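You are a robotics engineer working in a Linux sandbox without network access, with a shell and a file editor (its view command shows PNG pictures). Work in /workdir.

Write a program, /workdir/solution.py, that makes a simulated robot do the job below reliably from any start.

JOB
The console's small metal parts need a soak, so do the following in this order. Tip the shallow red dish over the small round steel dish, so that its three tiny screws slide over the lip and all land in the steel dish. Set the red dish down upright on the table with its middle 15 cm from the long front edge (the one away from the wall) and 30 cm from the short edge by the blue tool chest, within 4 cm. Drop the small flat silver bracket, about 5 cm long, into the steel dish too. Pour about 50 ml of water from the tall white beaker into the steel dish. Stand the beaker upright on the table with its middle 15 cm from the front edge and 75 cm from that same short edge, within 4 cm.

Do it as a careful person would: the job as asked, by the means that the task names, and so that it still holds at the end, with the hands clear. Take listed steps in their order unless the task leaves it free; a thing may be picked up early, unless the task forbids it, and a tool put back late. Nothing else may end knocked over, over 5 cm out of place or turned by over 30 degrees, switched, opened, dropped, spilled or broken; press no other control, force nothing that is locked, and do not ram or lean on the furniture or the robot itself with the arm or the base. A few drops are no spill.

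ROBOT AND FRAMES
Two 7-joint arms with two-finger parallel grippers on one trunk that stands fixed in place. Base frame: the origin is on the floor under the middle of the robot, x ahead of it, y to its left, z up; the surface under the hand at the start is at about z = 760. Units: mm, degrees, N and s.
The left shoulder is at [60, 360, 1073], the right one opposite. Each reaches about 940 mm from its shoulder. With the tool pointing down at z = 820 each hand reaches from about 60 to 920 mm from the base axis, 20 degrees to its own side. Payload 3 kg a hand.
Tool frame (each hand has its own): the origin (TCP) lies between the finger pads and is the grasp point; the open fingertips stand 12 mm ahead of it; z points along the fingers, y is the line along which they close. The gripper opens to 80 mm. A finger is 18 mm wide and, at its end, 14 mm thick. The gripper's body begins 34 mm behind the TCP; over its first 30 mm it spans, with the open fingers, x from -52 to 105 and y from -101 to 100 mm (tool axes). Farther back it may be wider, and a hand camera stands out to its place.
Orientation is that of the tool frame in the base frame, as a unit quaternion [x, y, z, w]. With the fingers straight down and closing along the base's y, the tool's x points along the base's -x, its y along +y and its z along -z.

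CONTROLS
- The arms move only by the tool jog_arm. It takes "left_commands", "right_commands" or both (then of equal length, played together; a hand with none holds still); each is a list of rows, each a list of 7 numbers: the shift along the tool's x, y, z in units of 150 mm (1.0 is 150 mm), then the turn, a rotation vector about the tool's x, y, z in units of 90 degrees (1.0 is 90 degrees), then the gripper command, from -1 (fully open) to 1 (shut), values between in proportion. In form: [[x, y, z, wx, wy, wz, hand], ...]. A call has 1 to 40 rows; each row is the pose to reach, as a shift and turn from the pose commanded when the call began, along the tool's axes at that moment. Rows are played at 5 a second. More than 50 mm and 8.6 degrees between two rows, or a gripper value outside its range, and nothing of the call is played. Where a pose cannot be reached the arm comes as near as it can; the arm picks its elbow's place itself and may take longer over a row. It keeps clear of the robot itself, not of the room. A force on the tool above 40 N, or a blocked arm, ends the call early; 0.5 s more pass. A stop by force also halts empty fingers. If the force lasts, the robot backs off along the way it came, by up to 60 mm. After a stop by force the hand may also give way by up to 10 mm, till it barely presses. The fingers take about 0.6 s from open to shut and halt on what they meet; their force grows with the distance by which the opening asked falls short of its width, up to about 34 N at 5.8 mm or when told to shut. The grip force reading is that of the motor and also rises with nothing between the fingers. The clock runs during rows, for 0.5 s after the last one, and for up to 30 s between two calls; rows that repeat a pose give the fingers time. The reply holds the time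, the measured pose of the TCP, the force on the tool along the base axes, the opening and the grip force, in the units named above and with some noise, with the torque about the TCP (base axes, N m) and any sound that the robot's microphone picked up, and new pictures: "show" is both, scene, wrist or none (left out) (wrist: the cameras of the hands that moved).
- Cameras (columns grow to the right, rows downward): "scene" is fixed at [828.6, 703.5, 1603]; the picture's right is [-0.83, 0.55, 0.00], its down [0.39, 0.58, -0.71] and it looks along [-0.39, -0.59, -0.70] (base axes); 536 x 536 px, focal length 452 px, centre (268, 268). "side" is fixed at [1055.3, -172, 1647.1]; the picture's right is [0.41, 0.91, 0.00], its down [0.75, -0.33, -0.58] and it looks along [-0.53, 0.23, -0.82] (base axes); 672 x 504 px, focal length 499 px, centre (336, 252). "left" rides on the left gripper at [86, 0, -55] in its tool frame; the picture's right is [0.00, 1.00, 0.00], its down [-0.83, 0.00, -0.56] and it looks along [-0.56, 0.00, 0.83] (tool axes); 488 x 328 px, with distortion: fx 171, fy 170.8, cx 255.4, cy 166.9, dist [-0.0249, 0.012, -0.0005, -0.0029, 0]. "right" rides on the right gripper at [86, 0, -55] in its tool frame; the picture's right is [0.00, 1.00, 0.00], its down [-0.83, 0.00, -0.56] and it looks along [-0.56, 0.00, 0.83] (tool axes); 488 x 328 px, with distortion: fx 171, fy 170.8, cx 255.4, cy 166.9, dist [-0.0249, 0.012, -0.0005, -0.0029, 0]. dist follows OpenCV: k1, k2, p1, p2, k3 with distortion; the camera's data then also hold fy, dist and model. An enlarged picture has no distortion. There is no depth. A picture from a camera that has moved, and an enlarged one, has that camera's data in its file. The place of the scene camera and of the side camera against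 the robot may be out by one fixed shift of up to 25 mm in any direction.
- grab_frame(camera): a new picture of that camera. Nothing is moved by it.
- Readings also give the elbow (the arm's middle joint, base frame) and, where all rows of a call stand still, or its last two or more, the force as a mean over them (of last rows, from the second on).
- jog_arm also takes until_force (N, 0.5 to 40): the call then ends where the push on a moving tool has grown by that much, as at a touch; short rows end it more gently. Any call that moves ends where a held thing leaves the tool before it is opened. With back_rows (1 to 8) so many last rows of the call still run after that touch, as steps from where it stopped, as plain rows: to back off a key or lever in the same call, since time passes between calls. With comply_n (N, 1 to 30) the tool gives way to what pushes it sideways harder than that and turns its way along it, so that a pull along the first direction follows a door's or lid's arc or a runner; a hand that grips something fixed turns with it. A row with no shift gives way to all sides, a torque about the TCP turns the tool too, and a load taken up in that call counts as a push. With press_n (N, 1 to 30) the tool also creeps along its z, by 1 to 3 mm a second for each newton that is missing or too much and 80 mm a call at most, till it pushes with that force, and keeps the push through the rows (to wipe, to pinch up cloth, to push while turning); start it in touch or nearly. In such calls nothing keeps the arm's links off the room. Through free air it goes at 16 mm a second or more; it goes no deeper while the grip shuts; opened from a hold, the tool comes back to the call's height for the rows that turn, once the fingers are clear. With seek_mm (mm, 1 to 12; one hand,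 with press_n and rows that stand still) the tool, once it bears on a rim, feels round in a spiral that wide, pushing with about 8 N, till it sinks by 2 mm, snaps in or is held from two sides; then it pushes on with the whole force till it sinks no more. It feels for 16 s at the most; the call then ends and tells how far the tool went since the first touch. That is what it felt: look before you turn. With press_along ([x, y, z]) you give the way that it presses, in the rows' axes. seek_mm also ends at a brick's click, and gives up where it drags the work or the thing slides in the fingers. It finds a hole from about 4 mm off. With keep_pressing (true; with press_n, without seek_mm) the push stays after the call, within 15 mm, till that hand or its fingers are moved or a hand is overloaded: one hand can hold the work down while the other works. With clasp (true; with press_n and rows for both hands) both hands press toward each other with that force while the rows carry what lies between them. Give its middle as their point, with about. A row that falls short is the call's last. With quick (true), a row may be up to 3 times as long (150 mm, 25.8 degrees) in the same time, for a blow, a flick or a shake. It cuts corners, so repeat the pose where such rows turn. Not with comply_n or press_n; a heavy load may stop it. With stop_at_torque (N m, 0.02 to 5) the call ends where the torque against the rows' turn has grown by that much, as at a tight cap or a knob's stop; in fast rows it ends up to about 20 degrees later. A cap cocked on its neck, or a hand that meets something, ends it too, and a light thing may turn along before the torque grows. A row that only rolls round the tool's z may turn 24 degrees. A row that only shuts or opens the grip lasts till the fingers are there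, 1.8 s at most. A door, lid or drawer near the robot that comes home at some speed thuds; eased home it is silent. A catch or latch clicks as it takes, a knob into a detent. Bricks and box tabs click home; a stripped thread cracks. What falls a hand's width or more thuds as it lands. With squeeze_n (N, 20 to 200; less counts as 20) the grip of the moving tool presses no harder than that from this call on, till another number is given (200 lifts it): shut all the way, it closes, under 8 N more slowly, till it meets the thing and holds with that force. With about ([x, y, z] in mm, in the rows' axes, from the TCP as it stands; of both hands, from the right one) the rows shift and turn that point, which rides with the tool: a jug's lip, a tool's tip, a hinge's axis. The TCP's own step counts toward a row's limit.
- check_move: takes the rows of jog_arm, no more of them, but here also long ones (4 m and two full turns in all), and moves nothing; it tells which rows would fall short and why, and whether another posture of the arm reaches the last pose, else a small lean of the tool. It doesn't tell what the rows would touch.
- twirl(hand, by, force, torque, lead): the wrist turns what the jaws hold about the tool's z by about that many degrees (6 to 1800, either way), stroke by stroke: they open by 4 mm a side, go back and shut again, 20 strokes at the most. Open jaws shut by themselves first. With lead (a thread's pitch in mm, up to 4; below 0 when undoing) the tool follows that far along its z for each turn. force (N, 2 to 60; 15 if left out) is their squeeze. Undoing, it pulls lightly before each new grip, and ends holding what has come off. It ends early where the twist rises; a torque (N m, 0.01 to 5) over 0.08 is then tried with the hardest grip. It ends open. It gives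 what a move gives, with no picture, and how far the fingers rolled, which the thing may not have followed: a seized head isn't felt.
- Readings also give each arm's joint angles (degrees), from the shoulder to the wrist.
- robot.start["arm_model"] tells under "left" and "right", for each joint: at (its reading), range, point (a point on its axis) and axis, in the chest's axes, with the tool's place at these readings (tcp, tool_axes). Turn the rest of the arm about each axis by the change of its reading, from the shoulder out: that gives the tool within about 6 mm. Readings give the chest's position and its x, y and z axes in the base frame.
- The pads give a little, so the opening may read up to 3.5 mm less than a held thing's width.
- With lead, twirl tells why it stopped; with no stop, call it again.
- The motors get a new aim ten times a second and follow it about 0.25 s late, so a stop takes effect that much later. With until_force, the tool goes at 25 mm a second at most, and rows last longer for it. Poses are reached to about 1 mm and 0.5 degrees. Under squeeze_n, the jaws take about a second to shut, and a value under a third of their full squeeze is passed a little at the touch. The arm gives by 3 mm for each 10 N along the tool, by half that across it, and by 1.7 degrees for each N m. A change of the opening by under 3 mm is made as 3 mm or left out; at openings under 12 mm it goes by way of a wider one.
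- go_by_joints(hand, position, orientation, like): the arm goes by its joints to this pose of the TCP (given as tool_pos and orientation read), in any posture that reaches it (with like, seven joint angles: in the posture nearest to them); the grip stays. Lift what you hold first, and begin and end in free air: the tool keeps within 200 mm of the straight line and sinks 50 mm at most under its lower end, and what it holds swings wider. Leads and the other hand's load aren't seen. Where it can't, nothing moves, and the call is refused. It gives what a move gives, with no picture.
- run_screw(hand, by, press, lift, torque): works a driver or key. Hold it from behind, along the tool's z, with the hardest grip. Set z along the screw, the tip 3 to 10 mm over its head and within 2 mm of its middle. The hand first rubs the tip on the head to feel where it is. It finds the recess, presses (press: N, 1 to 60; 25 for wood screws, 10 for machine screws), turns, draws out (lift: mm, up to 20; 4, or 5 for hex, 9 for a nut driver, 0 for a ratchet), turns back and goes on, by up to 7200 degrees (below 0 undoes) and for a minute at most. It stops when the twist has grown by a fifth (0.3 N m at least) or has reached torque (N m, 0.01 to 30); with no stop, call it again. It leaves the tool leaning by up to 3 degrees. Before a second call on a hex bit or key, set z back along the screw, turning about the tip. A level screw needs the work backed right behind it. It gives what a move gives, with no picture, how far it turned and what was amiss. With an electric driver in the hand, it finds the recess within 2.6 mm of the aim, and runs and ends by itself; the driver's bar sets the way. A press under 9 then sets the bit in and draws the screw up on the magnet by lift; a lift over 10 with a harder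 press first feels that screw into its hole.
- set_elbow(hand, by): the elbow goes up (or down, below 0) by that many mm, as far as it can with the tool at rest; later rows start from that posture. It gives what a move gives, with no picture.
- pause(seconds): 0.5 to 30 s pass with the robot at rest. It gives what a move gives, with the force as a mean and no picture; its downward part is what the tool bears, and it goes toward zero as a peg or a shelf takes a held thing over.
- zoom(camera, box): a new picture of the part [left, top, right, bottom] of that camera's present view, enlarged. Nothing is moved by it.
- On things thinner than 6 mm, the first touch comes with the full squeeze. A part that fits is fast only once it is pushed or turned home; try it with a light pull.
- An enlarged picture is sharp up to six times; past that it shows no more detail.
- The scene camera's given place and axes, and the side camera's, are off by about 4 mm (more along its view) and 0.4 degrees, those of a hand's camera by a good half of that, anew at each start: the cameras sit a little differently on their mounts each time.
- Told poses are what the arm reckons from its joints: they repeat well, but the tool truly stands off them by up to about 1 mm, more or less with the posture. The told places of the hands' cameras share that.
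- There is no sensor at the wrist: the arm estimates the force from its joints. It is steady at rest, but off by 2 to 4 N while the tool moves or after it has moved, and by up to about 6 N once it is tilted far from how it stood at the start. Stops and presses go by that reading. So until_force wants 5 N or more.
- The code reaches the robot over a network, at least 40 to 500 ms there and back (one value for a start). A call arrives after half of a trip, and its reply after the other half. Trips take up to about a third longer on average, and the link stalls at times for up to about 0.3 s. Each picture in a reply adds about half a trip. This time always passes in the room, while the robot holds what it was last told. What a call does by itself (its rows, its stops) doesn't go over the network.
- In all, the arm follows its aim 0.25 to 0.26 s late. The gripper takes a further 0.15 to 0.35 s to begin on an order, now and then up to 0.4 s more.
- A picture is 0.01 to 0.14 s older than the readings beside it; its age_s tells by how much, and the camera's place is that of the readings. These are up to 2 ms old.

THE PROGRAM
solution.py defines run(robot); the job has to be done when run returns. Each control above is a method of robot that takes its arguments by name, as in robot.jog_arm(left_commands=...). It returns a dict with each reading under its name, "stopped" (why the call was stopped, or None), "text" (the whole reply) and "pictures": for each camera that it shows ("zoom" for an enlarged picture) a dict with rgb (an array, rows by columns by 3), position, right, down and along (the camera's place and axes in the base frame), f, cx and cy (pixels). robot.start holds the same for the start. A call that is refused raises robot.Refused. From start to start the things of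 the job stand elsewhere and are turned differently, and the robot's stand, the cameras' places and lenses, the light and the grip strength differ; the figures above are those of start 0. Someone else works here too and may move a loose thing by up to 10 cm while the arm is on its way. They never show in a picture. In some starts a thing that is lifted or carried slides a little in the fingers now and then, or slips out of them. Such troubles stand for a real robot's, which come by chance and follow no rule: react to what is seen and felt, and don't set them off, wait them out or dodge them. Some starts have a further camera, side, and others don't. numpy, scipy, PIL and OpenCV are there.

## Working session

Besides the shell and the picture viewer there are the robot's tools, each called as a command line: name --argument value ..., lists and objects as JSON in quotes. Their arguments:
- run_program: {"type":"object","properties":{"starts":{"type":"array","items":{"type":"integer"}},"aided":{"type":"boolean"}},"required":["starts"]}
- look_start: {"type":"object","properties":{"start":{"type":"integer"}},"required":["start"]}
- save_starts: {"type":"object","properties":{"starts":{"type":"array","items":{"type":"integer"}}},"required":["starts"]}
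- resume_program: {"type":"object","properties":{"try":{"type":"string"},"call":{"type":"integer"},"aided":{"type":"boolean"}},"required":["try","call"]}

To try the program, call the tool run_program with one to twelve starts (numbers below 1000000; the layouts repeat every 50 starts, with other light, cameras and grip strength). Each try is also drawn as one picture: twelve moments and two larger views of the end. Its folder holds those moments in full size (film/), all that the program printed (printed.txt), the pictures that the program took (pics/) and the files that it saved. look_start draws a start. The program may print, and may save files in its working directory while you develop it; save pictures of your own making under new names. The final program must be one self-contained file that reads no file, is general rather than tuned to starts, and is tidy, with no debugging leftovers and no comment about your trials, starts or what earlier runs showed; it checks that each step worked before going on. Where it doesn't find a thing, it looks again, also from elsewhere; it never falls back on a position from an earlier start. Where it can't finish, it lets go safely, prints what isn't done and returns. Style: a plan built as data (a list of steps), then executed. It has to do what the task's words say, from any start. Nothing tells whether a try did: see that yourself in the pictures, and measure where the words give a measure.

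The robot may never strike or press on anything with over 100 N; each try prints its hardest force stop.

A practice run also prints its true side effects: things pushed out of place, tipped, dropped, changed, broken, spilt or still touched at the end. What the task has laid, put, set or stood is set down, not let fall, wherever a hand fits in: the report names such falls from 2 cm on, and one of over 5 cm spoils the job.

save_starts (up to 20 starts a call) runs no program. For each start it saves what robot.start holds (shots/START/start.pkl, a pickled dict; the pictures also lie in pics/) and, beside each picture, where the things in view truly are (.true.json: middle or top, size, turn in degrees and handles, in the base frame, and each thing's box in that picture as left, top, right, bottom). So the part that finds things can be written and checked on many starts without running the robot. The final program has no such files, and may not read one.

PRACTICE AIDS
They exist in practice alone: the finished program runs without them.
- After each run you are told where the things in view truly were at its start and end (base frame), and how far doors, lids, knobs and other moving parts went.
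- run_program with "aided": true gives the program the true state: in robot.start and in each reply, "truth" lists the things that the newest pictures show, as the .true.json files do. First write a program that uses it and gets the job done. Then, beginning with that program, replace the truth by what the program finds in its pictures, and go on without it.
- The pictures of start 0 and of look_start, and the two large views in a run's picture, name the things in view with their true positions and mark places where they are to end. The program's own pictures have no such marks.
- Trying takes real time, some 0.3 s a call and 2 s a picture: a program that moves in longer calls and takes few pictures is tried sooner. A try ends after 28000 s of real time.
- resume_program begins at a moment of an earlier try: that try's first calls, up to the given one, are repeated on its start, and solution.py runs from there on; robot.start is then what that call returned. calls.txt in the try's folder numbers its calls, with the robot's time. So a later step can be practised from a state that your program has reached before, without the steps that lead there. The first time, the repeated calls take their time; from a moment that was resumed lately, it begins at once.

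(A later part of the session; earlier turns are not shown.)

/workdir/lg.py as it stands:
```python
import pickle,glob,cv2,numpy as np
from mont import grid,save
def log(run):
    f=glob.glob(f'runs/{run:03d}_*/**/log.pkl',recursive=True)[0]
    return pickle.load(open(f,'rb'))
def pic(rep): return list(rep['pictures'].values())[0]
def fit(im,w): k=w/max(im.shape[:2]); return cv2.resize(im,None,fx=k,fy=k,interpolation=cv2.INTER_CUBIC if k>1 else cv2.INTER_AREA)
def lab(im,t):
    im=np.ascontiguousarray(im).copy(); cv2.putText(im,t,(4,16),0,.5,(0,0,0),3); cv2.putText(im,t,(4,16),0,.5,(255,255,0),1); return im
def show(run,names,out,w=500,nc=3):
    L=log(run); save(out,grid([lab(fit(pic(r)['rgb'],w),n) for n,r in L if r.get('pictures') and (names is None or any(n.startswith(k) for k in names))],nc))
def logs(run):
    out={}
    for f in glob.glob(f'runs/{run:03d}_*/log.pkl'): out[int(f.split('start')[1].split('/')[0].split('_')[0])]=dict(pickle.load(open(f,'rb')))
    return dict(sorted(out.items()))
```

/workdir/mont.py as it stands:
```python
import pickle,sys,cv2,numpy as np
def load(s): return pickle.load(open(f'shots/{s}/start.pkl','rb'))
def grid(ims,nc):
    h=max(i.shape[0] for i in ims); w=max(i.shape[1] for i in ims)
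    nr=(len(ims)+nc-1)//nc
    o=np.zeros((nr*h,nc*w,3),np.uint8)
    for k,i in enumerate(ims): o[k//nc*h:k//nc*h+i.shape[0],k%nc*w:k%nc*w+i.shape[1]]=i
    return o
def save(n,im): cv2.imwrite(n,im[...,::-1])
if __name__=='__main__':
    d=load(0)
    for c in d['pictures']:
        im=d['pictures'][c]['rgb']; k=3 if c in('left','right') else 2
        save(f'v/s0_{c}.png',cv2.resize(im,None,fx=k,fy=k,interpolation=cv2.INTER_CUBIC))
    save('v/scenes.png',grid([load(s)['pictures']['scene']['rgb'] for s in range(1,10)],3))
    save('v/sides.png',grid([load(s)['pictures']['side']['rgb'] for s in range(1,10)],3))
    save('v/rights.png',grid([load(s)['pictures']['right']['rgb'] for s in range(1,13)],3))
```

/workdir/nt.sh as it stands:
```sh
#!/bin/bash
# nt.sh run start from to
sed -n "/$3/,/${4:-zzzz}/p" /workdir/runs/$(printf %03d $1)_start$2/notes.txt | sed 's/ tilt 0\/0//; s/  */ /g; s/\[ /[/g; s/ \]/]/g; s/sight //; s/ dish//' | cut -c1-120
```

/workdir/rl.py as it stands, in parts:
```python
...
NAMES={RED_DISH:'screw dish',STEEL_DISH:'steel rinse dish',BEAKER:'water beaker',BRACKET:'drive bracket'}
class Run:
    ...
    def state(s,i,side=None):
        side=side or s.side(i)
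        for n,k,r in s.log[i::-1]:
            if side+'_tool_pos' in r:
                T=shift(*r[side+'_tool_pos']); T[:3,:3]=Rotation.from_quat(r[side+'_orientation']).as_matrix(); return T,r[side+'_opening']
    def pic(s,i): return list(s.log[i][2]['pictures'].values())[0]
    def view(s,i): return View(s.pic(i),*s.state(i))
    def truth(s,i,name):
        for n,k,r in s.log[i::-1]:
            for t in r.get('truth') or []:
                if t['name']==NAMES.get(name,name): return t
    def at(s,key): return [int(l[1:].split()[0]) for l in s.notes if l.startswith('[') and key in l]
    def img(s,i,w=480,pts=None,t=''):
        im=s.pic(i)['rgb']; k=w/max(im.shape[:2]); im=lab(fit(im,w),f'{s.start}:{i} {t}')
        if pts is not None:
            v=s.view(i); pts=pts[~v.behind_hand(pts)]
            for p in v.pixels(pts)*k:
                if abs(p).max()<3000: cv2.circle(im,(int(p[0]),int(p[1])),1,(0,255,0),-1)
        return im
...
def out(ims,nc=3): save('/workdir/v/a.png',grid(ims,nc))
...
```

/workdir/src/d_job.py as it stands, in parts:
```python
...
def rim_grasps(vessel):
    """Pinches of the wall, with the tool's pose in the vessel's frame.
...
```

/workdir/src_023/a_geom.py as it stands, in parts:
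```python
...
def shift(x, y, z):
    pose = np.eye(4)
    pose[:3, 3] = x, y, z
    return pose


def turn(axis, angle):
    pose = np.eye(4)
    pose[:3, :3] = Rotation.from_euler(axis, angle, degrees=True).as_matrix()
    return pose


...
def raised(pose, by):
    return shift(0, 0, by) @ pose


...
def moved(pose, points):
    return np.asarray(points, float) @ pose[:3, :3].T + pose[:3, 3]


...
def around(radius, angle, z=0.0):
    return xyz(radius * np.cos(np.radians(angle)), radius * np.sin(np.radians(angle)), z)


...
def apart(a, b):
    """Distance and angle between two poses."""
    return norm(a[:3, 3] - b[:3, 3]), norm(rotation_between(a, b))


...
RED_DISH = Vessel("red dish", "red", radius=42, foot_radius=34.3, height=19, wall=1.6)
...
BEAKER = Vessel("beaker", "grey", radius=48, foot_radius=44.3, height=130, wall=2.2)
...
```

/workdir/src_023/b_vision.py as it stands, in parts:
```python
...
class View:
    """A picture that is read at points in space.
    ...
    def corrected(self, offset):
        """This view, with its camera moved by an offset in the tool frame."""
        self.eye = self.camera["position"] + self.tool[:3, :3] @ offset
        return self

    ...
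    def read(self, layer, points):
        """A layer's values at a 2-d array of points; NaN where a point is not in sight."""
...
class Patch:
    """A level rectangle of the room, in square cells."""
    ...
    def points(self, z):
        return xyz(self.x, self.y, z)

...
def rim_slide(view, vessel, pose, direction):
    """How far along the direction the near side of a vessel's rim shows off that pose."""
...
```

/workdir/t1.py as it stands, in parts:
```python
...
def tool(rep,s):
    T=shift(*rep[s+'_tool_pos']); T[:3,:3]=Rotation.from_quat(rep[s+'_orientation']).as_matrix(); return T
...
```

save_starts --starts '[200,201,202,203,204,205,206,207,208,209,210,211,212,213,214,215,216,217,218,219]'

```text
shots/200: start.pkl, pics/000_scene.true.json, pics/000_right.true.json, pics/000_left.true.json, pics/000_side.true.json
shots/201: start.pkl, pics/000_scene.true.json, pics/000_right.true.json, pics/000_left.true.json, pics/000_side.true.json
shots/202: start.pkl, pics/000_scene.true.json, pics/000_right.true.json, pics/000_left.true.json, pics/000_side.true.json
shots/203: start.pkl, pics/000_scene.true.json, pics/000_right.true.json, pics/000_left.true.json, pics/000_side.true.json
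shots/204: start.pkl, pics/000_scene.true.json, pics/000_right.true.json, pics/000_left.true.json, pics/000_side.true.json
shots/205: start.pkl, pics/000_scene.true.json, pics/000_right.true.json, pics/000_left.true.json, pics/000_side.true.json
shots/206: start.pkl, pics/000_scene.true.json, pics/000_right.true.json, pics/000_left.true.json, pics/000_side.true.json
shots/207: start.pkl, pics/000_scene.true.json, pics/000_right.true.json, pics/000_left.true.json, pics/000_side.true.json
shots/208: start.pkl, pics/000_scene.true.json, pics/000_right.true.json, pics/000_left.true.json, pics/000_side.true.json
shots/209: start.pkl, pics/000_scene.true.json, pics/000_right.true.json, pics/000_left.true.json, pics/000_side.true.json
shots/210: start.pkl, pics/000_scene.true.json, pics/000_right.true.json, pics/000_left.true.json, pics/000_side.true.json
shots/211: start.pkl, pics/000_scene.true.json, pics/000_right.true.json, pics/000_left.true.json, pics/000_side.true.json
shots/212: start.pkl, pics/000_scene.true.json, pics/000_right.true.json, pics/000_left.true.json, pics/000_side.true.json
shots/213: start.pkl, pics/000_scene.true.json, pics/000_right.true.json, pics/000_left.true.json, pics/000_side.true.json
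shots/214: start.pkl, pics/000_scene.true.json, pics/000_right.true.json, pics/000_left.true.json, pics/000_side.true.json
shots/215: start.pkl, pics/000_scene.true.json, pics/000_right.true.json, pics/000_left.true.json, pics/000_side.true.json
shots/216: start.pkl, pics/000_scene.true.json, pics/000_right.true.json, pics/000_left.true.json, pics/000_side.true.json
shots/217: start.pkl, pics/000_scene.true.json, pics/000_right.true.json, pics/000_left.true.json, pics/000_side.true.json
shots/218: start.pkl, pics/000_scene.true.json, pics/000_right.true.json, pics/000_left.true.json, pics/000_side.true.json
shots/219: start.pkl, pics/000_scene.true.json, pics/000_right.true.json, pics/000_left.true.json, pics/000_side.true.json
```

save_starts --starts '[220,221,222,223,224,225,226,227,228,229,230,231,232,233,234,235,236,237,238,239]'

```text
shots/220: start.pkl, pics/000_scene.true.json, pics/000_right.true.json, pics/000_left.true.json, pics/000_side.true.json
shots/221: start.pkl, pics/000_scene.true.json, pics/000_right.true.json, pics/000_left.true.json, pics/000_side.true.json
shots/222: start.pkl, pics/000_scene.true.json, pics/000_right.true.json, pics/000_left.true.json, pics/000_side.true.json
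shots/223: start.pkl, pics/000_scene.true.json, pics/000_right.true.json, pics/000_left.true.json, pics/000_side.true.json
shots/224: start.pkl, pics/000_scene.true.json, pics/000_right.true.json, pics/000_left.true.json, pics/000_side.true.json
shots/225: start.pkl, pics/000_scene.true.json, pics/000_right.true.json, pics/000_left.true.json, pics/000_side.true.json
shots/226: start.pkl, pics/000_scene.true.json, pics/000_right.true.json, pics/000_left.true.json, pics/000_side.true.json
shots/227: start.pkl, pics/000_scene.true.json, pics/000_right.true.json, pics/000_left.true.json, pics/000_side.true.json
shots/228: start.pkl, pics/000_scene.true.json, pics/000_right.true.json, pics/000_left.true.json, pics/000_side.true.json
shots/229: start.pkl, pics/000_scene.true.json, pics/000_right.true.json, pics/000_left.true.json, pics/000_side.true.json
shots/230: start.pkl, pics/000_scene.true.json, pics/000_right.true.json, pics/000_left.true.json, pics/000_side.true.json
shots/231: start.pkl, pics/000_scene.true.json, pics/000_right.true.json, pics/000_left.true.json, pics/000_side.true.json
shots/232: start.pkl, pics/000_scene.true.json, pics/000_right.true.json, pics/000_left.true.json, pics/000_side.true.json
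shots/233: start.pkl, pics/000_scene.true.json, pics/000_right.true.json, pics/000_left.true.json, pics/000_side.true.json
shots/234: start.pkl, pics/000_scene.true.json, pics/000_right.true.json, pics/000_left.true.json, pics/000_side.true.json
shots/235: start.pkl, pics/000_scene.true.json, pics/000_right.true.json, pics/000_left.true.json, pics/000_side.true.json
shots/236: start.pkl, pics/000_scene.true.json, pics/000_right.true.json, pics/000_left.true.json, pics/000_side.true.json
shots/237: start.pkl, pics/000_scene.true.json, pics/000_right.true.json, pics/000_left.true.json, pics/000_side.true.json
shots/238: start.pkl, pics/000_scene.true.json, pics/000_right.true.json, pics/000_left.true.json, pics/000_side.true.json
shots/239: start.pkl, pics/000_scene.true.json, pics/000_right.true.json, pics/000_left.true.json, pics/000_side.true.json
```

save_starts --starts '[250,251,252,253,254,255,256,257,258,259,260,261,262,263,264,265,266,267,268,269]'

```text
shots/250: start.pkl, pics/000_scene.true.json, pics/000_right.true.json, pics/000_left.true.json, pics/000_side.true.json
shots/251: start.pkl, pics/000_scene.true.json, pics/000_right.true.json, pics/000_left.true.json, pics/000_side.true.json
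shots/252: start.pkl, pics/000_scene.true.json, pics/000_right.true.json, pics/000_left.true.json, pics/000_side.true.json
shots/253: start.pkl, pics/000_scene.true.json, pics/000_right.true.json, pics/000_left.true.json, pics/000_side.true.json
shots/254: start.pkl, pics/000_scene.true.json, pics/000_right.true.json, pics/000_left.true.json, pics/000_side.true.json
shots/255: start.pkl, pics/000_scene.true.json, pics/000_right.true.json, pics/000_left.true.json, pics/000_side.true.json
shots/256: start.pkl, pics/000_scene.true.json, pics/000_right.true.json, pics/000_left.true.json, pics/000_side.true.json
shots/257: start.pkl, pics/000_scene.true.json, pics/000_right.true.json, pics/000_left.true.json, pics/000_side.true.json
shots/258: start.pkl, pics/000_scene.true.json, pics/000_right.true.json, pics/000_left.true.json, pics/000_side.true.json
shots/259: start.pkl, pics/000_scene.true.json, pics/000_right.true.json, pics/000_left.true.json, pics/000_side.true.json
shots/260: start.pkl, pics/000_scene.true.json, pics/000_right.true.json, pics/000_left.true.json, pics/000_side.true.json
shots/261: start.pkl, pics/000_scene.true.json, pics/000_right.true.json, pics/000_left.true.json, pics/000_side.true.json
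shots/262: start.pkl, pics/000_scene.true.json, pics/000_right.true.json, pics/000_left.true.json, pics/000_side.true.json
shots/263: start.pkl, pics/000_scene.true.json, pics/000_right.true.json, pics/000_left.true.json, pics/000_side.true.json
shots/264: start.pkl, pics/000_scene.true.json, pics/000_right.true.json, pics/000_left.true.json, pics/000_side.true.json
shots/265: start.pkl, pics/000_scene.true.json, pics/000_right.true.json, pics/000_left.true.json, pics/000_side.true.json
shots/266: start.pkl, pics/000_scene.true.json, pics/000_right.true.json, pics/000_left.true.json, pics/000_side.true.json
shots/267: start.pkl, pics/000_scene.true.json, pics/000_right.true.json, pics/000_left.true.json, pics/000_side.true.json
shots/268: start.pkl, pics/000_scene.true.json, pics/000_right.true.json, pics/000_left.true.json, pics/000_side.true.json
shots/269: start.pkl, pics/000_scene.true.json, pics/000_right.true.json, pics/000_left.true.json, pics/000_side.true.json
```

save_starts --starts '[270,271,272,273,274,275,276,277,278,279,280,281,282,283,284,285,286,287,288,289]'

```text
shots/270: start.pkl, pics/000_scene.true.json, pics/000_right.true.json, pics/000_left.true.json, pics/000_side.true.json
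shots/271: start.pkl, pics/000_scene.true.json, pics/000_right.true.json, pics/000_left.true.json, pics/000_side.true.json
shots/272: start.pkl, pics/000_scene.true.json, pics/000_right.true.json, pics/000_left.true.json, pics/000_side.true.json
shots/273: start.pkl, pics/000_scene.true.json, pics/000_right.true.json, pics/000_left.true.json, pics/000_side.true.json
shots/274: start.pkl, pics/000_scene.true.json, pics/000_right.true.json, pics/000_left.true.json, pics/000_side.true.json
shots/275: start.pkl, pics/000_scene.true.json, pics/000_right.true.json, pics/000_left.true.json, pics/000_side.true.json
shots/276: start.pkl, pics/000_scene.true.json, pics/000_right.true.json, pics/000_left.true.json, pics/000_side.true.json
shots/277: start.pkl, pics/000_scene.true.json, pics/000_right.true.json, pics/000_left.true.json, pics/000_side.true.json
shots/278: start.pkl, pics/000_scene.true.json, pics/000_right.true.json, pics/000_left.true.json, pics/000_side.true.json
shots/279: start.pkl, pics/000_scene.true.json, pics/000_right.true.json, pics/000_left.true.json, pics/000_side.true.json
shots/280: start.pkl, pics/000_scene.true.json, pics/000_right.true.json, pics/000_left.true.json, pics/000_side.true.json
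shots/281: start.pkl, pics/000_scene.true.json, pics/000_right.true.json, pics/000_left.true.json, pics/000_side.true.json
shots/282: start.pkl, pics/000_scene.true.json, pics/000_right.true.json, pics/000_left.true.json, pics/000_side.true.json
shots/283: start.pkl, pics/000_scene.true.json, pics/000_right.true.json, pics/000_left.true.json, pics/000_side.true.json
shots/284: start.pkl, pics/000_scene.true.json, pics/000_right.true.json, pics/000_left.true.json, pics/000_side.true.json
shots/285: start.pkl, pics/000_scene.true.json, pics/000_right.true.json, pics/000_left.true.json, pics/000_side.true.json
shots/286: start.pkl, pics/000_scene.true.json, pics/000_right.true.json, pics/000_left.true.json, pics/000_side.true.json
shots/287: start.pkl, pics/000_scene.true.json, pics/000_right.true.json, pics/000_left.true.json, pics/000_side.true.json
shots/288: start.pkl, pics/000_scene.true.json, pics/000_right.true.json, pics/000_left.true.json, pics/000_side.true.json
shots/289: start.pkl, pics/000_scene.true.json, pics/000_right.true.json, pics/000_left.true.json, pics/000_side.true.json
```

save_starts --starts '[300,301,302,303,304,305,306,307,308,309,310,311,312,313,314,315,316,317,318,59]'

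```text
shots/300: start.pkl, pics/000_scene.true.json, pics/000_right.true.json, pics/000_left.true.json, pics/000_side.true.json
shots/301: start.pkl, pics/000_scene.true.json, pics/000_right.true.json, pics/000_left.true.json, pics/000_side.true.json
shots/302: start.pkl, pics/000_scene.true.json, pics/000_right.true.json, pics/000_left.true.json, pics/000_side.true.json
shots/303: start.pkl, pics/000_scene.true.json, pics/000_right.true.json, pics/000_left.true.json, pics/000_side.true.json
shots/304: start.pkl, pics/000_scene.true.json, pics/000_right.true.json, pics/000_left.true.json, pics/000_side.true.json
shots/305: start.pkl, pics/000_scene.true.json, pics/000_right.true.json, pics/000_left.true.json, pics/000_side.true.json
shots/306: start.pkl, pics/000_scene.true.json, pics/000_right.true.json, pics/000_left.true.json, pics/000_side.true.json
shots/307: start.pkl, pics/000_scene.true.json, pics/000_right.true.json, pics/000_left.true.json, pics/000_side.true.json
shots/308: start.pkl, pics/000_scene.true.json, pics/000_right.true.json, pics/000_left.true.json, pics/000_side.true.json
shots/309: start.pkl, pics/000_scene.true.json, pics/000_right.true.json, pics/000_left.true.json, pics/000_side.true.json
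shots/310: start.pkl, pics/000_scene.true.json, pics/000_right.true.json, pics/000_left.true.json, pics/000_side.true.json
shots/311: start.pkl, pics/000_scene.true.json, pics/000_right.true.json, pics/000_left.true.json, pics/000_side.true.json
shots/312: start.pkl, pics/000_scene.true.json, pics/000_right.true.json, pics/000_left.true.json, pics/000_side.true.json
shots/313: start.pkl, pics/000_scene.true.json, pics/000_right.true.json, pics/000_left.true.json, pics/000_side.true.json
shots/314: start.pkl, pics/000_scene.true.json, pics/000_right.true.json, pics/000_left.true.json, pics/000_side.true.json
shots/315: start.pkl, pics/000_scene.true.json, pics/000_right.true.json, pics/000_left.true.json, pics/000_side.true.json
shots/316: start.pkl, pics/000_scene.true.json, pics/000_right.true.json, pics/000_left.true.json, pics/000_side.true.json
shots/317: start.pkl, pics/000_scene.true.json, pics/000_right.true.json, pics/000_left.true.json, pics/000_side.true.json
shots/318: start.pkl, pics/000_scene.true.json, pics/000_right.true.json, pics/000_left.true.json, pics/000_side.true.json
shots/59: start.pkl, pics/000_scene.true.json, pics/000_right.true.json, pics/000_left.true.json, pics/000_side.true.json
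```

```bash
cd /workdir; cat > t15.py <<'E'
from rl import *
import os
R=[]
for s in sorted(map(int,os.listdir('shots'))):
    st=pickle.load(open(f'shots/{s}/start.pkl','rb'))
    for k,side in enumerate(('right','left')):
        T=shift(*st[side+'_tool_pos']); T[:3,:3]=Rotation.from_quat(st[side+'_orientation']).as_matrix()
        p=st['pictures'][side]; v=View(p,T,80)
        logs=np.log(cv2.GaussianBlur(np.float32(p['rgb']),(0,0),.6)+8)
        v.layers['raw']=np.dstack([logs[...,0]-logs[...,1],logs[...,1]-logs[...,2],logs[...,1]])
        t=v.read('raw',Patch((380,-400),(520,400),10).points(760)).reshape(-1,3)
        g=np.float32(p['rgb'][...,1]); noise=np.median(abs(g-cv2.medianBlur(g,3))[-14:-2,150:350].mean(axis=0))
        sharp=np.percentile(abs(cv2.Laplacian(g,-1)),99)/np.percentile(abs(cv2.Laplacian(cv2.GaussianBlur(g,(0,0),1.5),-1)),99)
        R.append([s,k,*np.nanmedian(t,axis=0),noise,sharp])
R=np.array(R); np.save('v/tones.npy',R); np.set_printoptions(precision=2)
print(np.percentile(R[:,2:],[0,2,10,50,90,98,100],axis=0))
for c,n in enumerate(['rg','gb','g','noise','sharp']):
    o=R[np.argsort(R[:,2+c])]
    print(n,' '.join('%d%s:%.2f'%(x[0],'RL'[int(x[1])],x[2+c]) for x in list(o[:6])+list(o[-6:])))
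E
python t15.py
```

```text
[[  nan   nan   nan  0.25  2.8 ]
 [  nan   nan   nan  0.25  2.98]
 [  nan   nan   nan  0.33  3.32]
 [  nan   nan   nan  0.67  5.21]
 [  nan   nan   nan  1.25  8.64]
 [  nan   nan   nan  1.33  9.97]
 [  nan   nan   nan  1.42 10.38]]
rg 283R:0.18 219L:0.19 255R:0.20 252R:0.23 270L:0.23 31L:0.23 26L:0.37 29R:0.41 278R:0.41 213L:0.52 28L:nan 230L:nan
gb 283R:0.13 219L:0.17 219R:0.19 252R:0.19 283L:0.19 262L:0.20 35R:0.34 18R:0.37 29R:0.37 213L:0.39 230L:nan 28L:nan
g 14L:4.06 280R:4.12 314R:4.15 218R:4.16 29L:4.17 213R:4.17 223R:4.71 3R:4.71 285R:4.84 59R:5.00 230L:nan 28L:nan
noise 275L:0.25 202R:0.25 216R:0.25 222R:0.25 238R:0.25 234R:0.25 235L:1.33 200L:1.33 19L:1.33 20L:1.33 5R:1.38 218R:1.42
sharp 229R:2.80 235R:2.83 209L:2.95 202R:2.96 222R:2.97 307R:2.98 317L:10.03 315L:10.20 237L:10.25 271L:10.33 8L:10.36 35L:10.38
numpy/lib/_nanfunctions_impl.py:1216: RuntimeWarning: All-NaN slice encountered
  return fnb._ureduce(a, func=_nanmedian, keepdims=keepdims,
```

```bash
cd /workdir; python - <<'E'
from rl import *
R=np.load('v/tones.npy'); np.set_printoptions(precision=2); print(np.nanpercentile(R[:,2:5],[0,2,10,50,90,98,100],axis=0))
ims=[]
for a in '283R 219L 255R 252R 213L 29R 278R 18R 14L 280R 314R 218R 223R 3R 285R 59R'.split():
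    st=pickle.load(open(f'shots/{a[:-1]}/start.pkl','rb'))
    ims.append(lab(fit(st['pictures'][{'R':'right','L':'left'}[a[-1]]]['rgb'],330),a))
out(ims,4)
E
```

```text
[[0.18 0.13 4.06]
 [0.23 0.2  4.17]
 [0.27 0.22 4.24]
 [0.31 0.27 4.4 ]
 [0.34 0.31 4.58]
 [0.36 0.33 4.65]
 [0.52 0.39 5.  ]]
```

View /workdir/v/a.png

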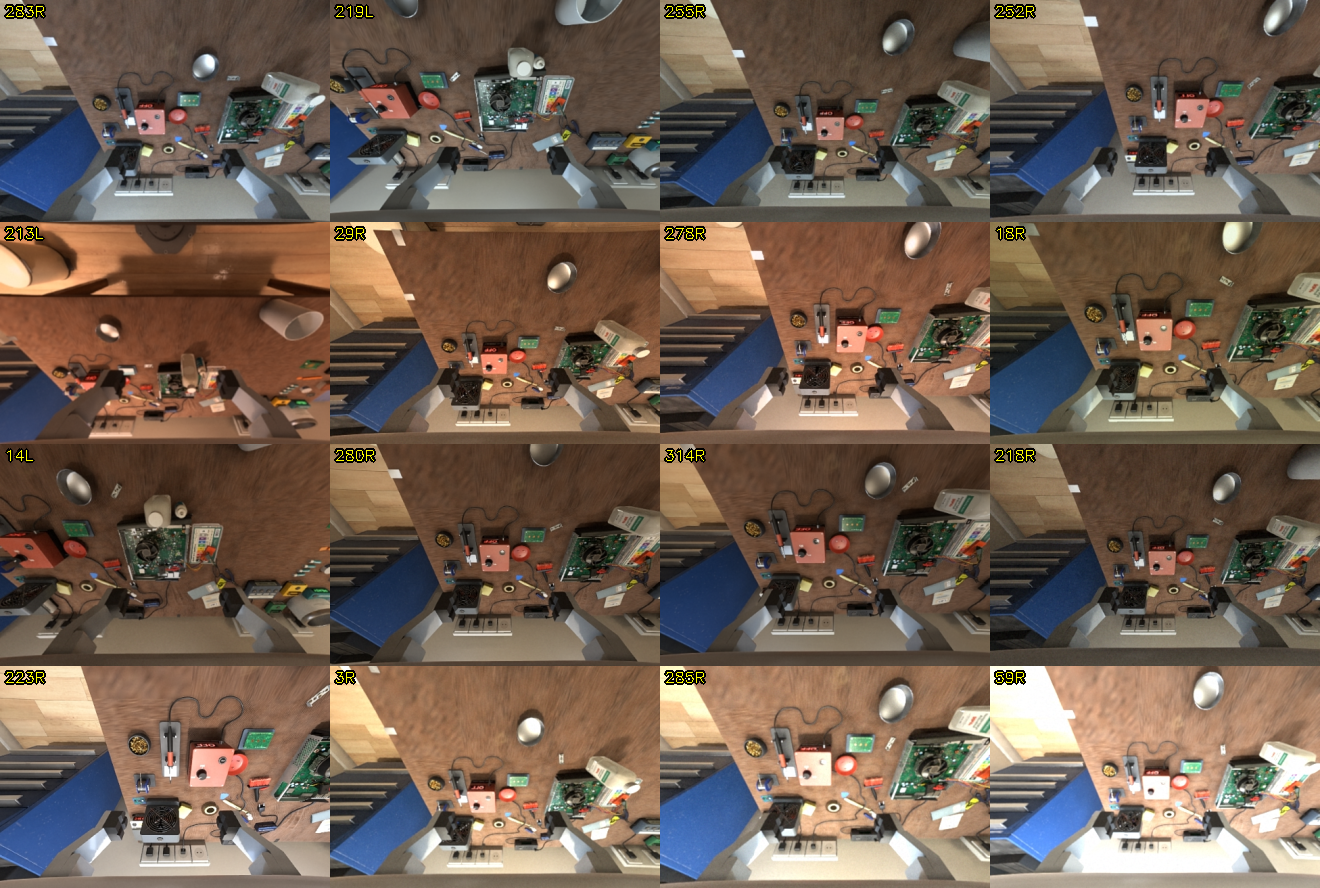

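```bash
cd /workdir; ./nt.sh 27 54 "grasp" "== set" | head -20 | cut -c1-150; python - <<'E'
from rl import *
r=Run(27,54)
I=r.at('seat')[:5]
out([r.img(i,400) for i in I],5)
E
```

```text
[88 120s] grasp right 5.07 18 [-0. -18.1 -0.]
[91 122s] right red 0.82 -0.48 [737.9 -187.9] err [-2.1 2.1 -0.5] 
[94 127s] right red 0.55 -0.91 [736.5 -187.4] err [-3.5 2.6 -0.5] 
[97 132s] STOP stopped in row 1 (right hand): the force on the tool changed by as much as was asked; the commanded pose 
[97 132s] bite 6.40 [736.4 -147.6 777.8] [-0.1, 0.6, -0.1]
[98 134s] shut 4.20 [736.5 -147.6 778.2] [-0.3, -0.4, 1.3] [25.4, 55.1, -6.0, 77.4, -14.8, 55.5, 31.0]
[100 135s] seat 0.00 6.82 err [0.4 0.4 -0.2] tilt 4/4 4.10
[101 135s] route [0, 9, 13, 17, 17, 19, 19, 19, 16, 16, 11, 0, 0, 12, 31, 31, 31, 31, 0, 0, 0]
[102 142s] heading -75
[103 142s] seat -9.44 6.82 err [-2.3 3.2 8.9] tilt 0/2 3.60
[106 146s] seat -10.51 6.82 err [0. -4. 7.8] tilt 56/55 3.60
[108 146s] right steel 0.86 0.21 [391.1 -143.9] err [-0.9 2.1 -0.5] 
[110 154s] tilted 56 104 [376.3 -88.3 871.1] [18.9, 1.7, 16.2, 152.8, 69.9, 33.4, -42.8]
[111 154s] seat -11.04 6.82 err [0.8 -5.4 8.] tilt 56/55 3.60
[114 158s] route [0, 29, 32, 32, 32, 32, 32, 32, 32, 32, 32, 32, 20, 8, 0, 0]
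[116 163s] seat -11.46 6.82 err [0.9 4.1 9.6] tilt 0/2 3.60
[117 165s] STOP stopped in row 3 (right hand): the force on the tool changed by as much as was asked; the commanded pose
[118 166s] STOP stopped in row 2 (right hand): the force on the tool changed by as much as was asked; the commanded pose
[118 166s] down 10.26 [-1.4, 1.0, -1.1]
[124 172s] right red 0.82 -0.71 [414.5 -321.6] err [-0.5 1.4 -0.5] 
```

View /workdir/v/a.png

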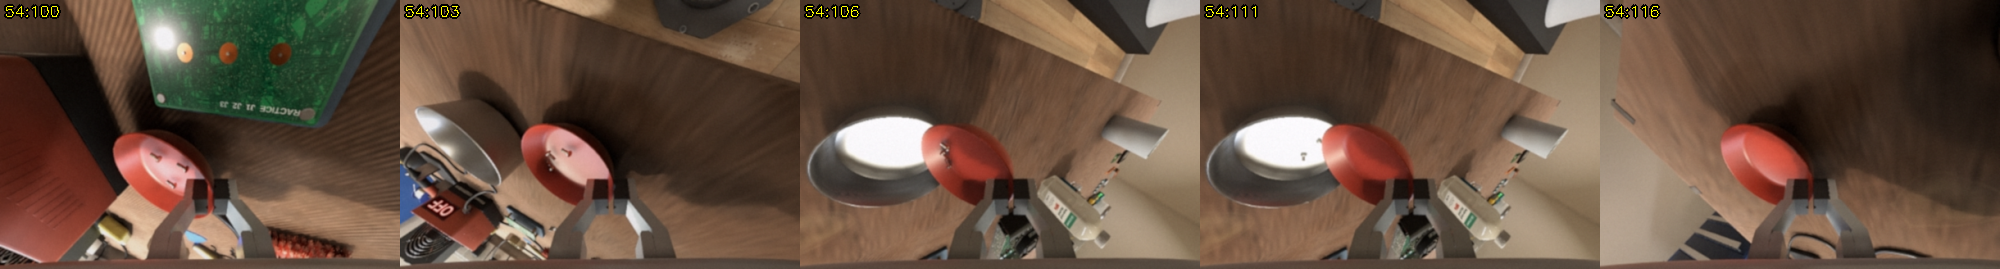

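```bash
cd /workdir; cat > t16.py <<'E'
# collect in-hand views with the true slide
from rl import *
import re
D=[]
for d in sorted(glob.glob('runs/0[12]*/log.pkl')):
    n,s=int(d[5:8]),int(d.split('start')[1].split('/')[0])
    if n<19 or n in (24,26): continue
    r=Run(n,s); off={'left':np.zeros(3),'right':np.zeros(3)}; th=None
    for l in r.notes:
        if not l.startswith('['): continue
        i=int(l[1:].split()[0]); w=l.split()
        if w[2]=='CAL': off[w[3]]=off[w[3]]+np.array(re.findall(r'\[([^\]]*)\]',l)[1].split(),float)
        if w[2]=='sight': th={'red':RED_DISH,'beaker':BEAKER}.get(w[4],th if w[4]=='steel' else None)
        if w[2]=='shut': held=th; k=i
        if w[2]=='seat':
            side=r.side(i); T,op=r.state(i); T0,_=r.state(k,side)
            c0=np.array(r.truth(k,held)['centre']); P0=shift(*c0[:2],760+held.height)
            g=min(rim_grasps(held),key=lambda g:sum(apart(P0@g.tool,T0))) if k!=globals().get('kk') or d!=dd else g
            kk,dd=k,d
            seat=raised(g.seat,-3.5*(not held.deep))
            t=[t for t in r.log[i][2].get('truth') or [] if t['name']==NAMES[held]]
            if not t: continue
            e=moved(inv(T),t[0]['centre'])-moved(seat,(0,0,-held.height/2))
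            D.append(dict(id=(n,s,i),k=k,name=held.name,pic=r.pic(i),T=T,op=op,off=off[side],seat=seat,e=e,tilt=t[0]['tilt']))
pickle.dump(D,open('v/seats.pkl','wb')); print(len(D))
for nm in ('red dish','beaker'):
    E=np.array([x['e'] for x in D if x['name']==nm]); print(nm,len(E)); print(np.percentile(E,[0,5,50,95,100],axis=0))
print([(x['id'],x['name'][0],x['e']) for x in D if x['e'][2]>5])
E
python t16.py
```

```text
595
red dish 273
[[-3.3 -1.3 -1.7]
 [-1.4 -0.7 -0.6]
 [ 0.1  0.1  0.3]
 [ 2.2  1.   2.3]
 [ 3.5  1.8 12.3]]
beaker 322
[[-2.2 -0.2 -1.7]
 [-1.1  1.1 -0.2]
 [ 0.   1.9  0.6]
 [ 1.3  2.7  2.9]
 [ 2.5  3.9 16.9]]
[((19, 5, 109), 'r', array([-1.6,  1. ,  7.4])), ((19, 5, 113), 'r', array([-1.5, -0.1,  7.1])), ((19, 5, 186), 'b', array([-0.1,  1.5, 10.4])), ((19, 5, 189), 'b', array([-1.2,  1.6, 16.8])), ((19, 5, 194), 'b', array([-0.2,  1.7, 16.9])), ((25, 26, 103), 'r', array([2.7, 1.2, 6.5])), ((25, 26, 106), 'r', array([2.2, 0. , 6.1])), ((25, 26, 111), 'r', array([2.1, 0.5, 7. ])), ((25, 26, 116), 'r', array([2.7, 0.3, 6.6])), ((25, 32, 189), 'b', array([ 0.3,  1.3, 11.6])), ((25, 32, 192), 'b', array([-0.3,  1.9,  9.7])), ((25, 32, 195), 'b', array([-1.6,  1.8,  9.6])), ((25, 32, 201), 'b', array([-2. ,  2.3,  9. ])), ((25, 32, 206), 'b', array([0.2, 2. , 9.7])), ((25, 38, 116), 'r', array([ 0. ,  0.5, 12.3])), ((27, 54, 103), 'r', array([-1.4, -0.1,  9.6])), ((27, 54, 106), 'r', array([-1. , -1.1,  8.7])), ((27, 54, 111), 'r', array([-0.6,  0.1,  9.7])), ((27, 54, 116), 'r', array([-1.3, -0.1, 10.4])), ((27, 54, 219), 'b', array([-0.6,  1.9,  7.4])), ((27, 54, 222), 'b', array([-0.8,  2.2,  6.9])), ((27, 54, 228), 'b', array([-1. ,  2.2,  7.1])), ((27, 54, 233), 'b', array([-1. ,  2.3,  6.8]))]
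```

```bash
cd /workdir; cat > t17.py <<'E'
from rl import *
D=pickle.load(open('v/seats.pkl','rb'))
def new(view, vessel, pose, direction):
    angles = np.arange(0, 360, 3)
    slides = np.arange(-5, 0.15 * vessel.height + 14, 0.5)
    best = []
    for aside in range(-4, 5):
        ring = [moved(pose, around(vessel.radius + d, angles)) + aside * np.cross(view.tool[:3,1], direction) + slides[:, None, None] * direction for d in DD]
        inner, outer = (view.read("tone", r) * [3, 3, 1] for r in ring)
        best.append(np.nanmean(np.sqrt(norm(inner - outer, axis=-1)), axis=1))
    return slides[np.max(best, axis=0).argmax()]
R={}
for x in D:
    th=RED_DISH if x['name']=='red dish' else BEAKER
    v=View(x['pic'],x['T'],x['op']).corrected(x['off'])
    o=-x['seat'][:3,2]*(1,0,1); o/=norm(o); true=x['e']@o
    for s in (0,10):
        if true+s>14 and s: continue
        P=x['T']@shift(*-s*o)@x['seat']
        R.setdefault((th.name,'old',s),[]).append((rim_slide(v,th,P,x['T'][:3,:3]@o)-s-true,x['id']))
        for DD in ((-1,1),(-.7,.7),(-th.wall-.8,-th.wall+.8)):
            R.setdefault((th.name,DD,s),[]).append((new(v,th,P,x['T'][:3,:3]@o)-s-true,x['id']))
for k in sorted(R,key=str):
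    e=np.array([a for a,_ in R[k]]); m=np.median(e); print(k,np.percentile(e,[0,2,50,98,100]),(abs(e-m)>3).sum(),[i for a,i in R[k] if abs(a-m)>3][:4])
E
python t17.py 2>&1 | grep -v Warn
```

```text
('beaker', 'old', 0) [-2.8 -1.3  0.8  5.3 10.7] 24 [(20, 87, 287), (20, 87, 289), (20, 87, 298), (20, 87, 301)]
('beaker', 'old', 10) [-2.7 -1.3  0.8  5.3 10.9] 24 [(20, 87, 287), (20, 87, 289), (20, 87, 298), (20, 87, 301)]
('beaker', (-0.7, 0.7), 0) [-3.9 -2.5  1.2  3.3  5.2] 16 [(19, 3, 209), (19, 6, 226), (20, 56, 189), (20, 9, 213)]
('beaker', (-0.7, 0.7), 10) [-3.9 -2.5  1.2  3.3  5.2] 16 [(19, 3, 209), (19, 6, 226), (20, 56, 189), (20, 9, 213)]
('beaker', (-1, 1), 0) [-4.4 -2.4  1.2  3.3  5.2] 15 [(19, 6, 226), (20, 56, 189), (20, 9, 213), (21, 15, 211)]
('beaker', (-1, 1), 10) [-4.4 -2.5  1.2  3.3  5.2] 15 [(19, 6, 226), (20, 56, 189), (20, 9, 213), (21, 15, 211)]
('beaker', (-3.0, -1.4000000000000001), 0) [-1.2 -0.7  0.6  2.4  4.7] 2 [(23, 28, 196), (23, 28, 202)]
('beaker', (-3.0, -1.4000000000000001), 10) [-1.2 -0.7  0.6  2.3  4.7] 2 [(23, 28, 196), (23, 28, 202)]
('red dish', 'old', 0) [-16.9  -4.3   3.8   8.5  10.3] 37 [(19, 2, 105), (20, 87, 116), (21, 15, 100), (21, 15, 103)]
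('red dish', 'old', 10) [-16.9 -16.1 -12.4   1.1   2.2] 134 [(19, 2, 100), (19, 2, 103), (19, 2, 109), (19, 3, 118)]
('red dish', (-0.7, 0.7), 0) [-3.4 -0.2  2.2  5.8  7.8] 11 [(20, 10, 111), (22, 23, 103), (23, 33, 100), (23, 8, 112)]
('red dish', (-0.7, 0.7), 10) [-3.4 -0.2  2.1  5.1  5.9] 8 [(20, 10, 111), (22, 23, 103), (23, 33, 100), (23, 8, 112)]
('red dish', (-1, 1), 0) [-3.4 -0.2  2.1  5.8  7.3] 11 [(20, 10, 111), (22, 23, 103), (23, 33, 100), (23, 8, 112)]
('red dish', (-1, 1), 10) [-3.4 -0.2  2.1  4.7  5.9] 7 [(20, 10, 111), (22, 23, 103), (23, 33, 100), (23, 8, 112)]
('red dish', (-2.4000000000000004, -0.8), 0) [-1.9 -1.   1.1  5.4  6.8] 13 [(20, 10, 111), (23, 32, 117), (23, 32, 122), (23, 32, 127)]
('red dish', (-2.4000000000000004, -0.8), 10) [-1.9 -1.   1.1  5.   6.1] 10 [(20, 10, 111), (23, 32, 117), (23, 32, 122), (23, 32, 127)]
```

```bash
cd /workdir; cat > t17.py <<'E'
from rl import *
D=pickle.load(open('v/seats.pkl','rb'))
def new(view, vessel, seat, out):
    slides = np.arange(-4, 0.15 * vessel.height + 14, 0.5)
    rings = around(vessel.radius + np.array(DD)[:, None], np.arange(0, 360, 3))
    scores = []
    for aside, swing in product(AS, SW):
        sunk = moved(shift(aside, 0, 0) @ turn("y", swing) @ seat, rings)[:, None] + slides[:, None, None] * out
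        tones = [view.read("tone", moved(view.tool, ring)) * [3, 3, 1] for ring in sunk]
        scores.append(np.nanmean(np.sqrt(norm(np.diff(tones, axis=0), axis=-1)), axis=(0, 2)))
    return slides[np.max(scores, axis=0).argmax()]
R={}; t0=time.time()
for x in D:
    th=RED_DISH if x['name']=='red dish' else BEAKER
    v=View(x['pic'],x['T'],x['op']).corrected(x['off'])
    o=-x['seat'][:3,2]*(1,0,1); o/=norm(o); true=x['e']@o
    w=th.wall
    for DD in ((-w-.8,-w+.8),(-1.5*w,-w/2,w/2)):
      for AS,SW in ((range(-4,5),(0,)),(range(-3,4),(-6,-3,0,3,6))):
        R.setdefault((th.name,len(DD),len(SW)),[]).append((new(v,th,x['seat'],o)-true,x['id']))
for k in sorted(R,key=str):
    e=np.array([a for a,_ in R[k]]); m=np.median(e); print(k,np.percentile(e,[0,2,50,98,100]),(abs(e-m)>2.5).sum(),[i for a,i in R[k] if abs(a-m)>2.5][:9])
print(time.time()-t0)
E
python t17.py 2>&1 | grep -v Warn
```

```text
('beaker', 2, 1) [-1.2 -0.7  0.6  2.5  4.7] 4 [(20, 87, 301), (21, 137, 201), (23, 28, 196), (23, 28, 202)]
('beaker', 2, 5) [-3.1 -0.9  0.6  2.5  4.7] 4 [(21, 137, 201), (22, 20, 188), (23, 28, 196), (23, 28, 202)]
('beaker', 3, 1) [-2.8 -0.8  1.   3.   4.7] 9 [(19, 6, 226), (20, 87, 308), (21, 137, 201), (22, 21, 188), (22, 21, 190), (23, 28, 196), (23, 28, 202), (23, 31, 190), (25, 6, 190)]
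('beaker', 3, 5) [-3.6 -1.7  0.9  3.   4.7] 12 [(19, 6, 226), (20, 87, 308), (21, 137, 201), (21, 17, 194), (22, 20, 188), (22, 21, 188), (23, 28, 196), (23, 28, 202), (23, 31, 188)]
('red dish', 2, 1) [-1.4 -0.7  1.4  6.   6.8] 16 [(20, 10, 111), (23, 32, 117), (23, 32, 122), (23, 32, 127), (23, 33, 100), (23, 8, 112), (23, 8, 115), (23, 8, 120), (25, 26, 103)]
('red dish', 2, 5) [-3.4 -1.   1.3  3.7  4.9] 6 [(20, 10, 111), (22, 18, 116), (23, 31, 103), (23, 33, 100), (27, 54, 106), (27, 54, 111)]
('red dish', 3, 1) [-2.4 -0.5  1.6  5.4  7.3] 19 [(20, 10, 111), (22, 23, 103), (22, 23, 116), (23, 32, 117), (23, 32, 122), (23, 32, 127), (23, 33, 100), (23, 8, 112), (23, 8, 115)]
('red dish', 3, 5) [-0.9 -0.5  1.7  4.4  5.4] 8 [(20, 10, 111), (22, 18, 106), (22, 18, 116), (23, 33, 100), (25, 26, 103), (25, 26, 111), (25, 39, 111), (27, 54, 111)]
188.34319806098938
```

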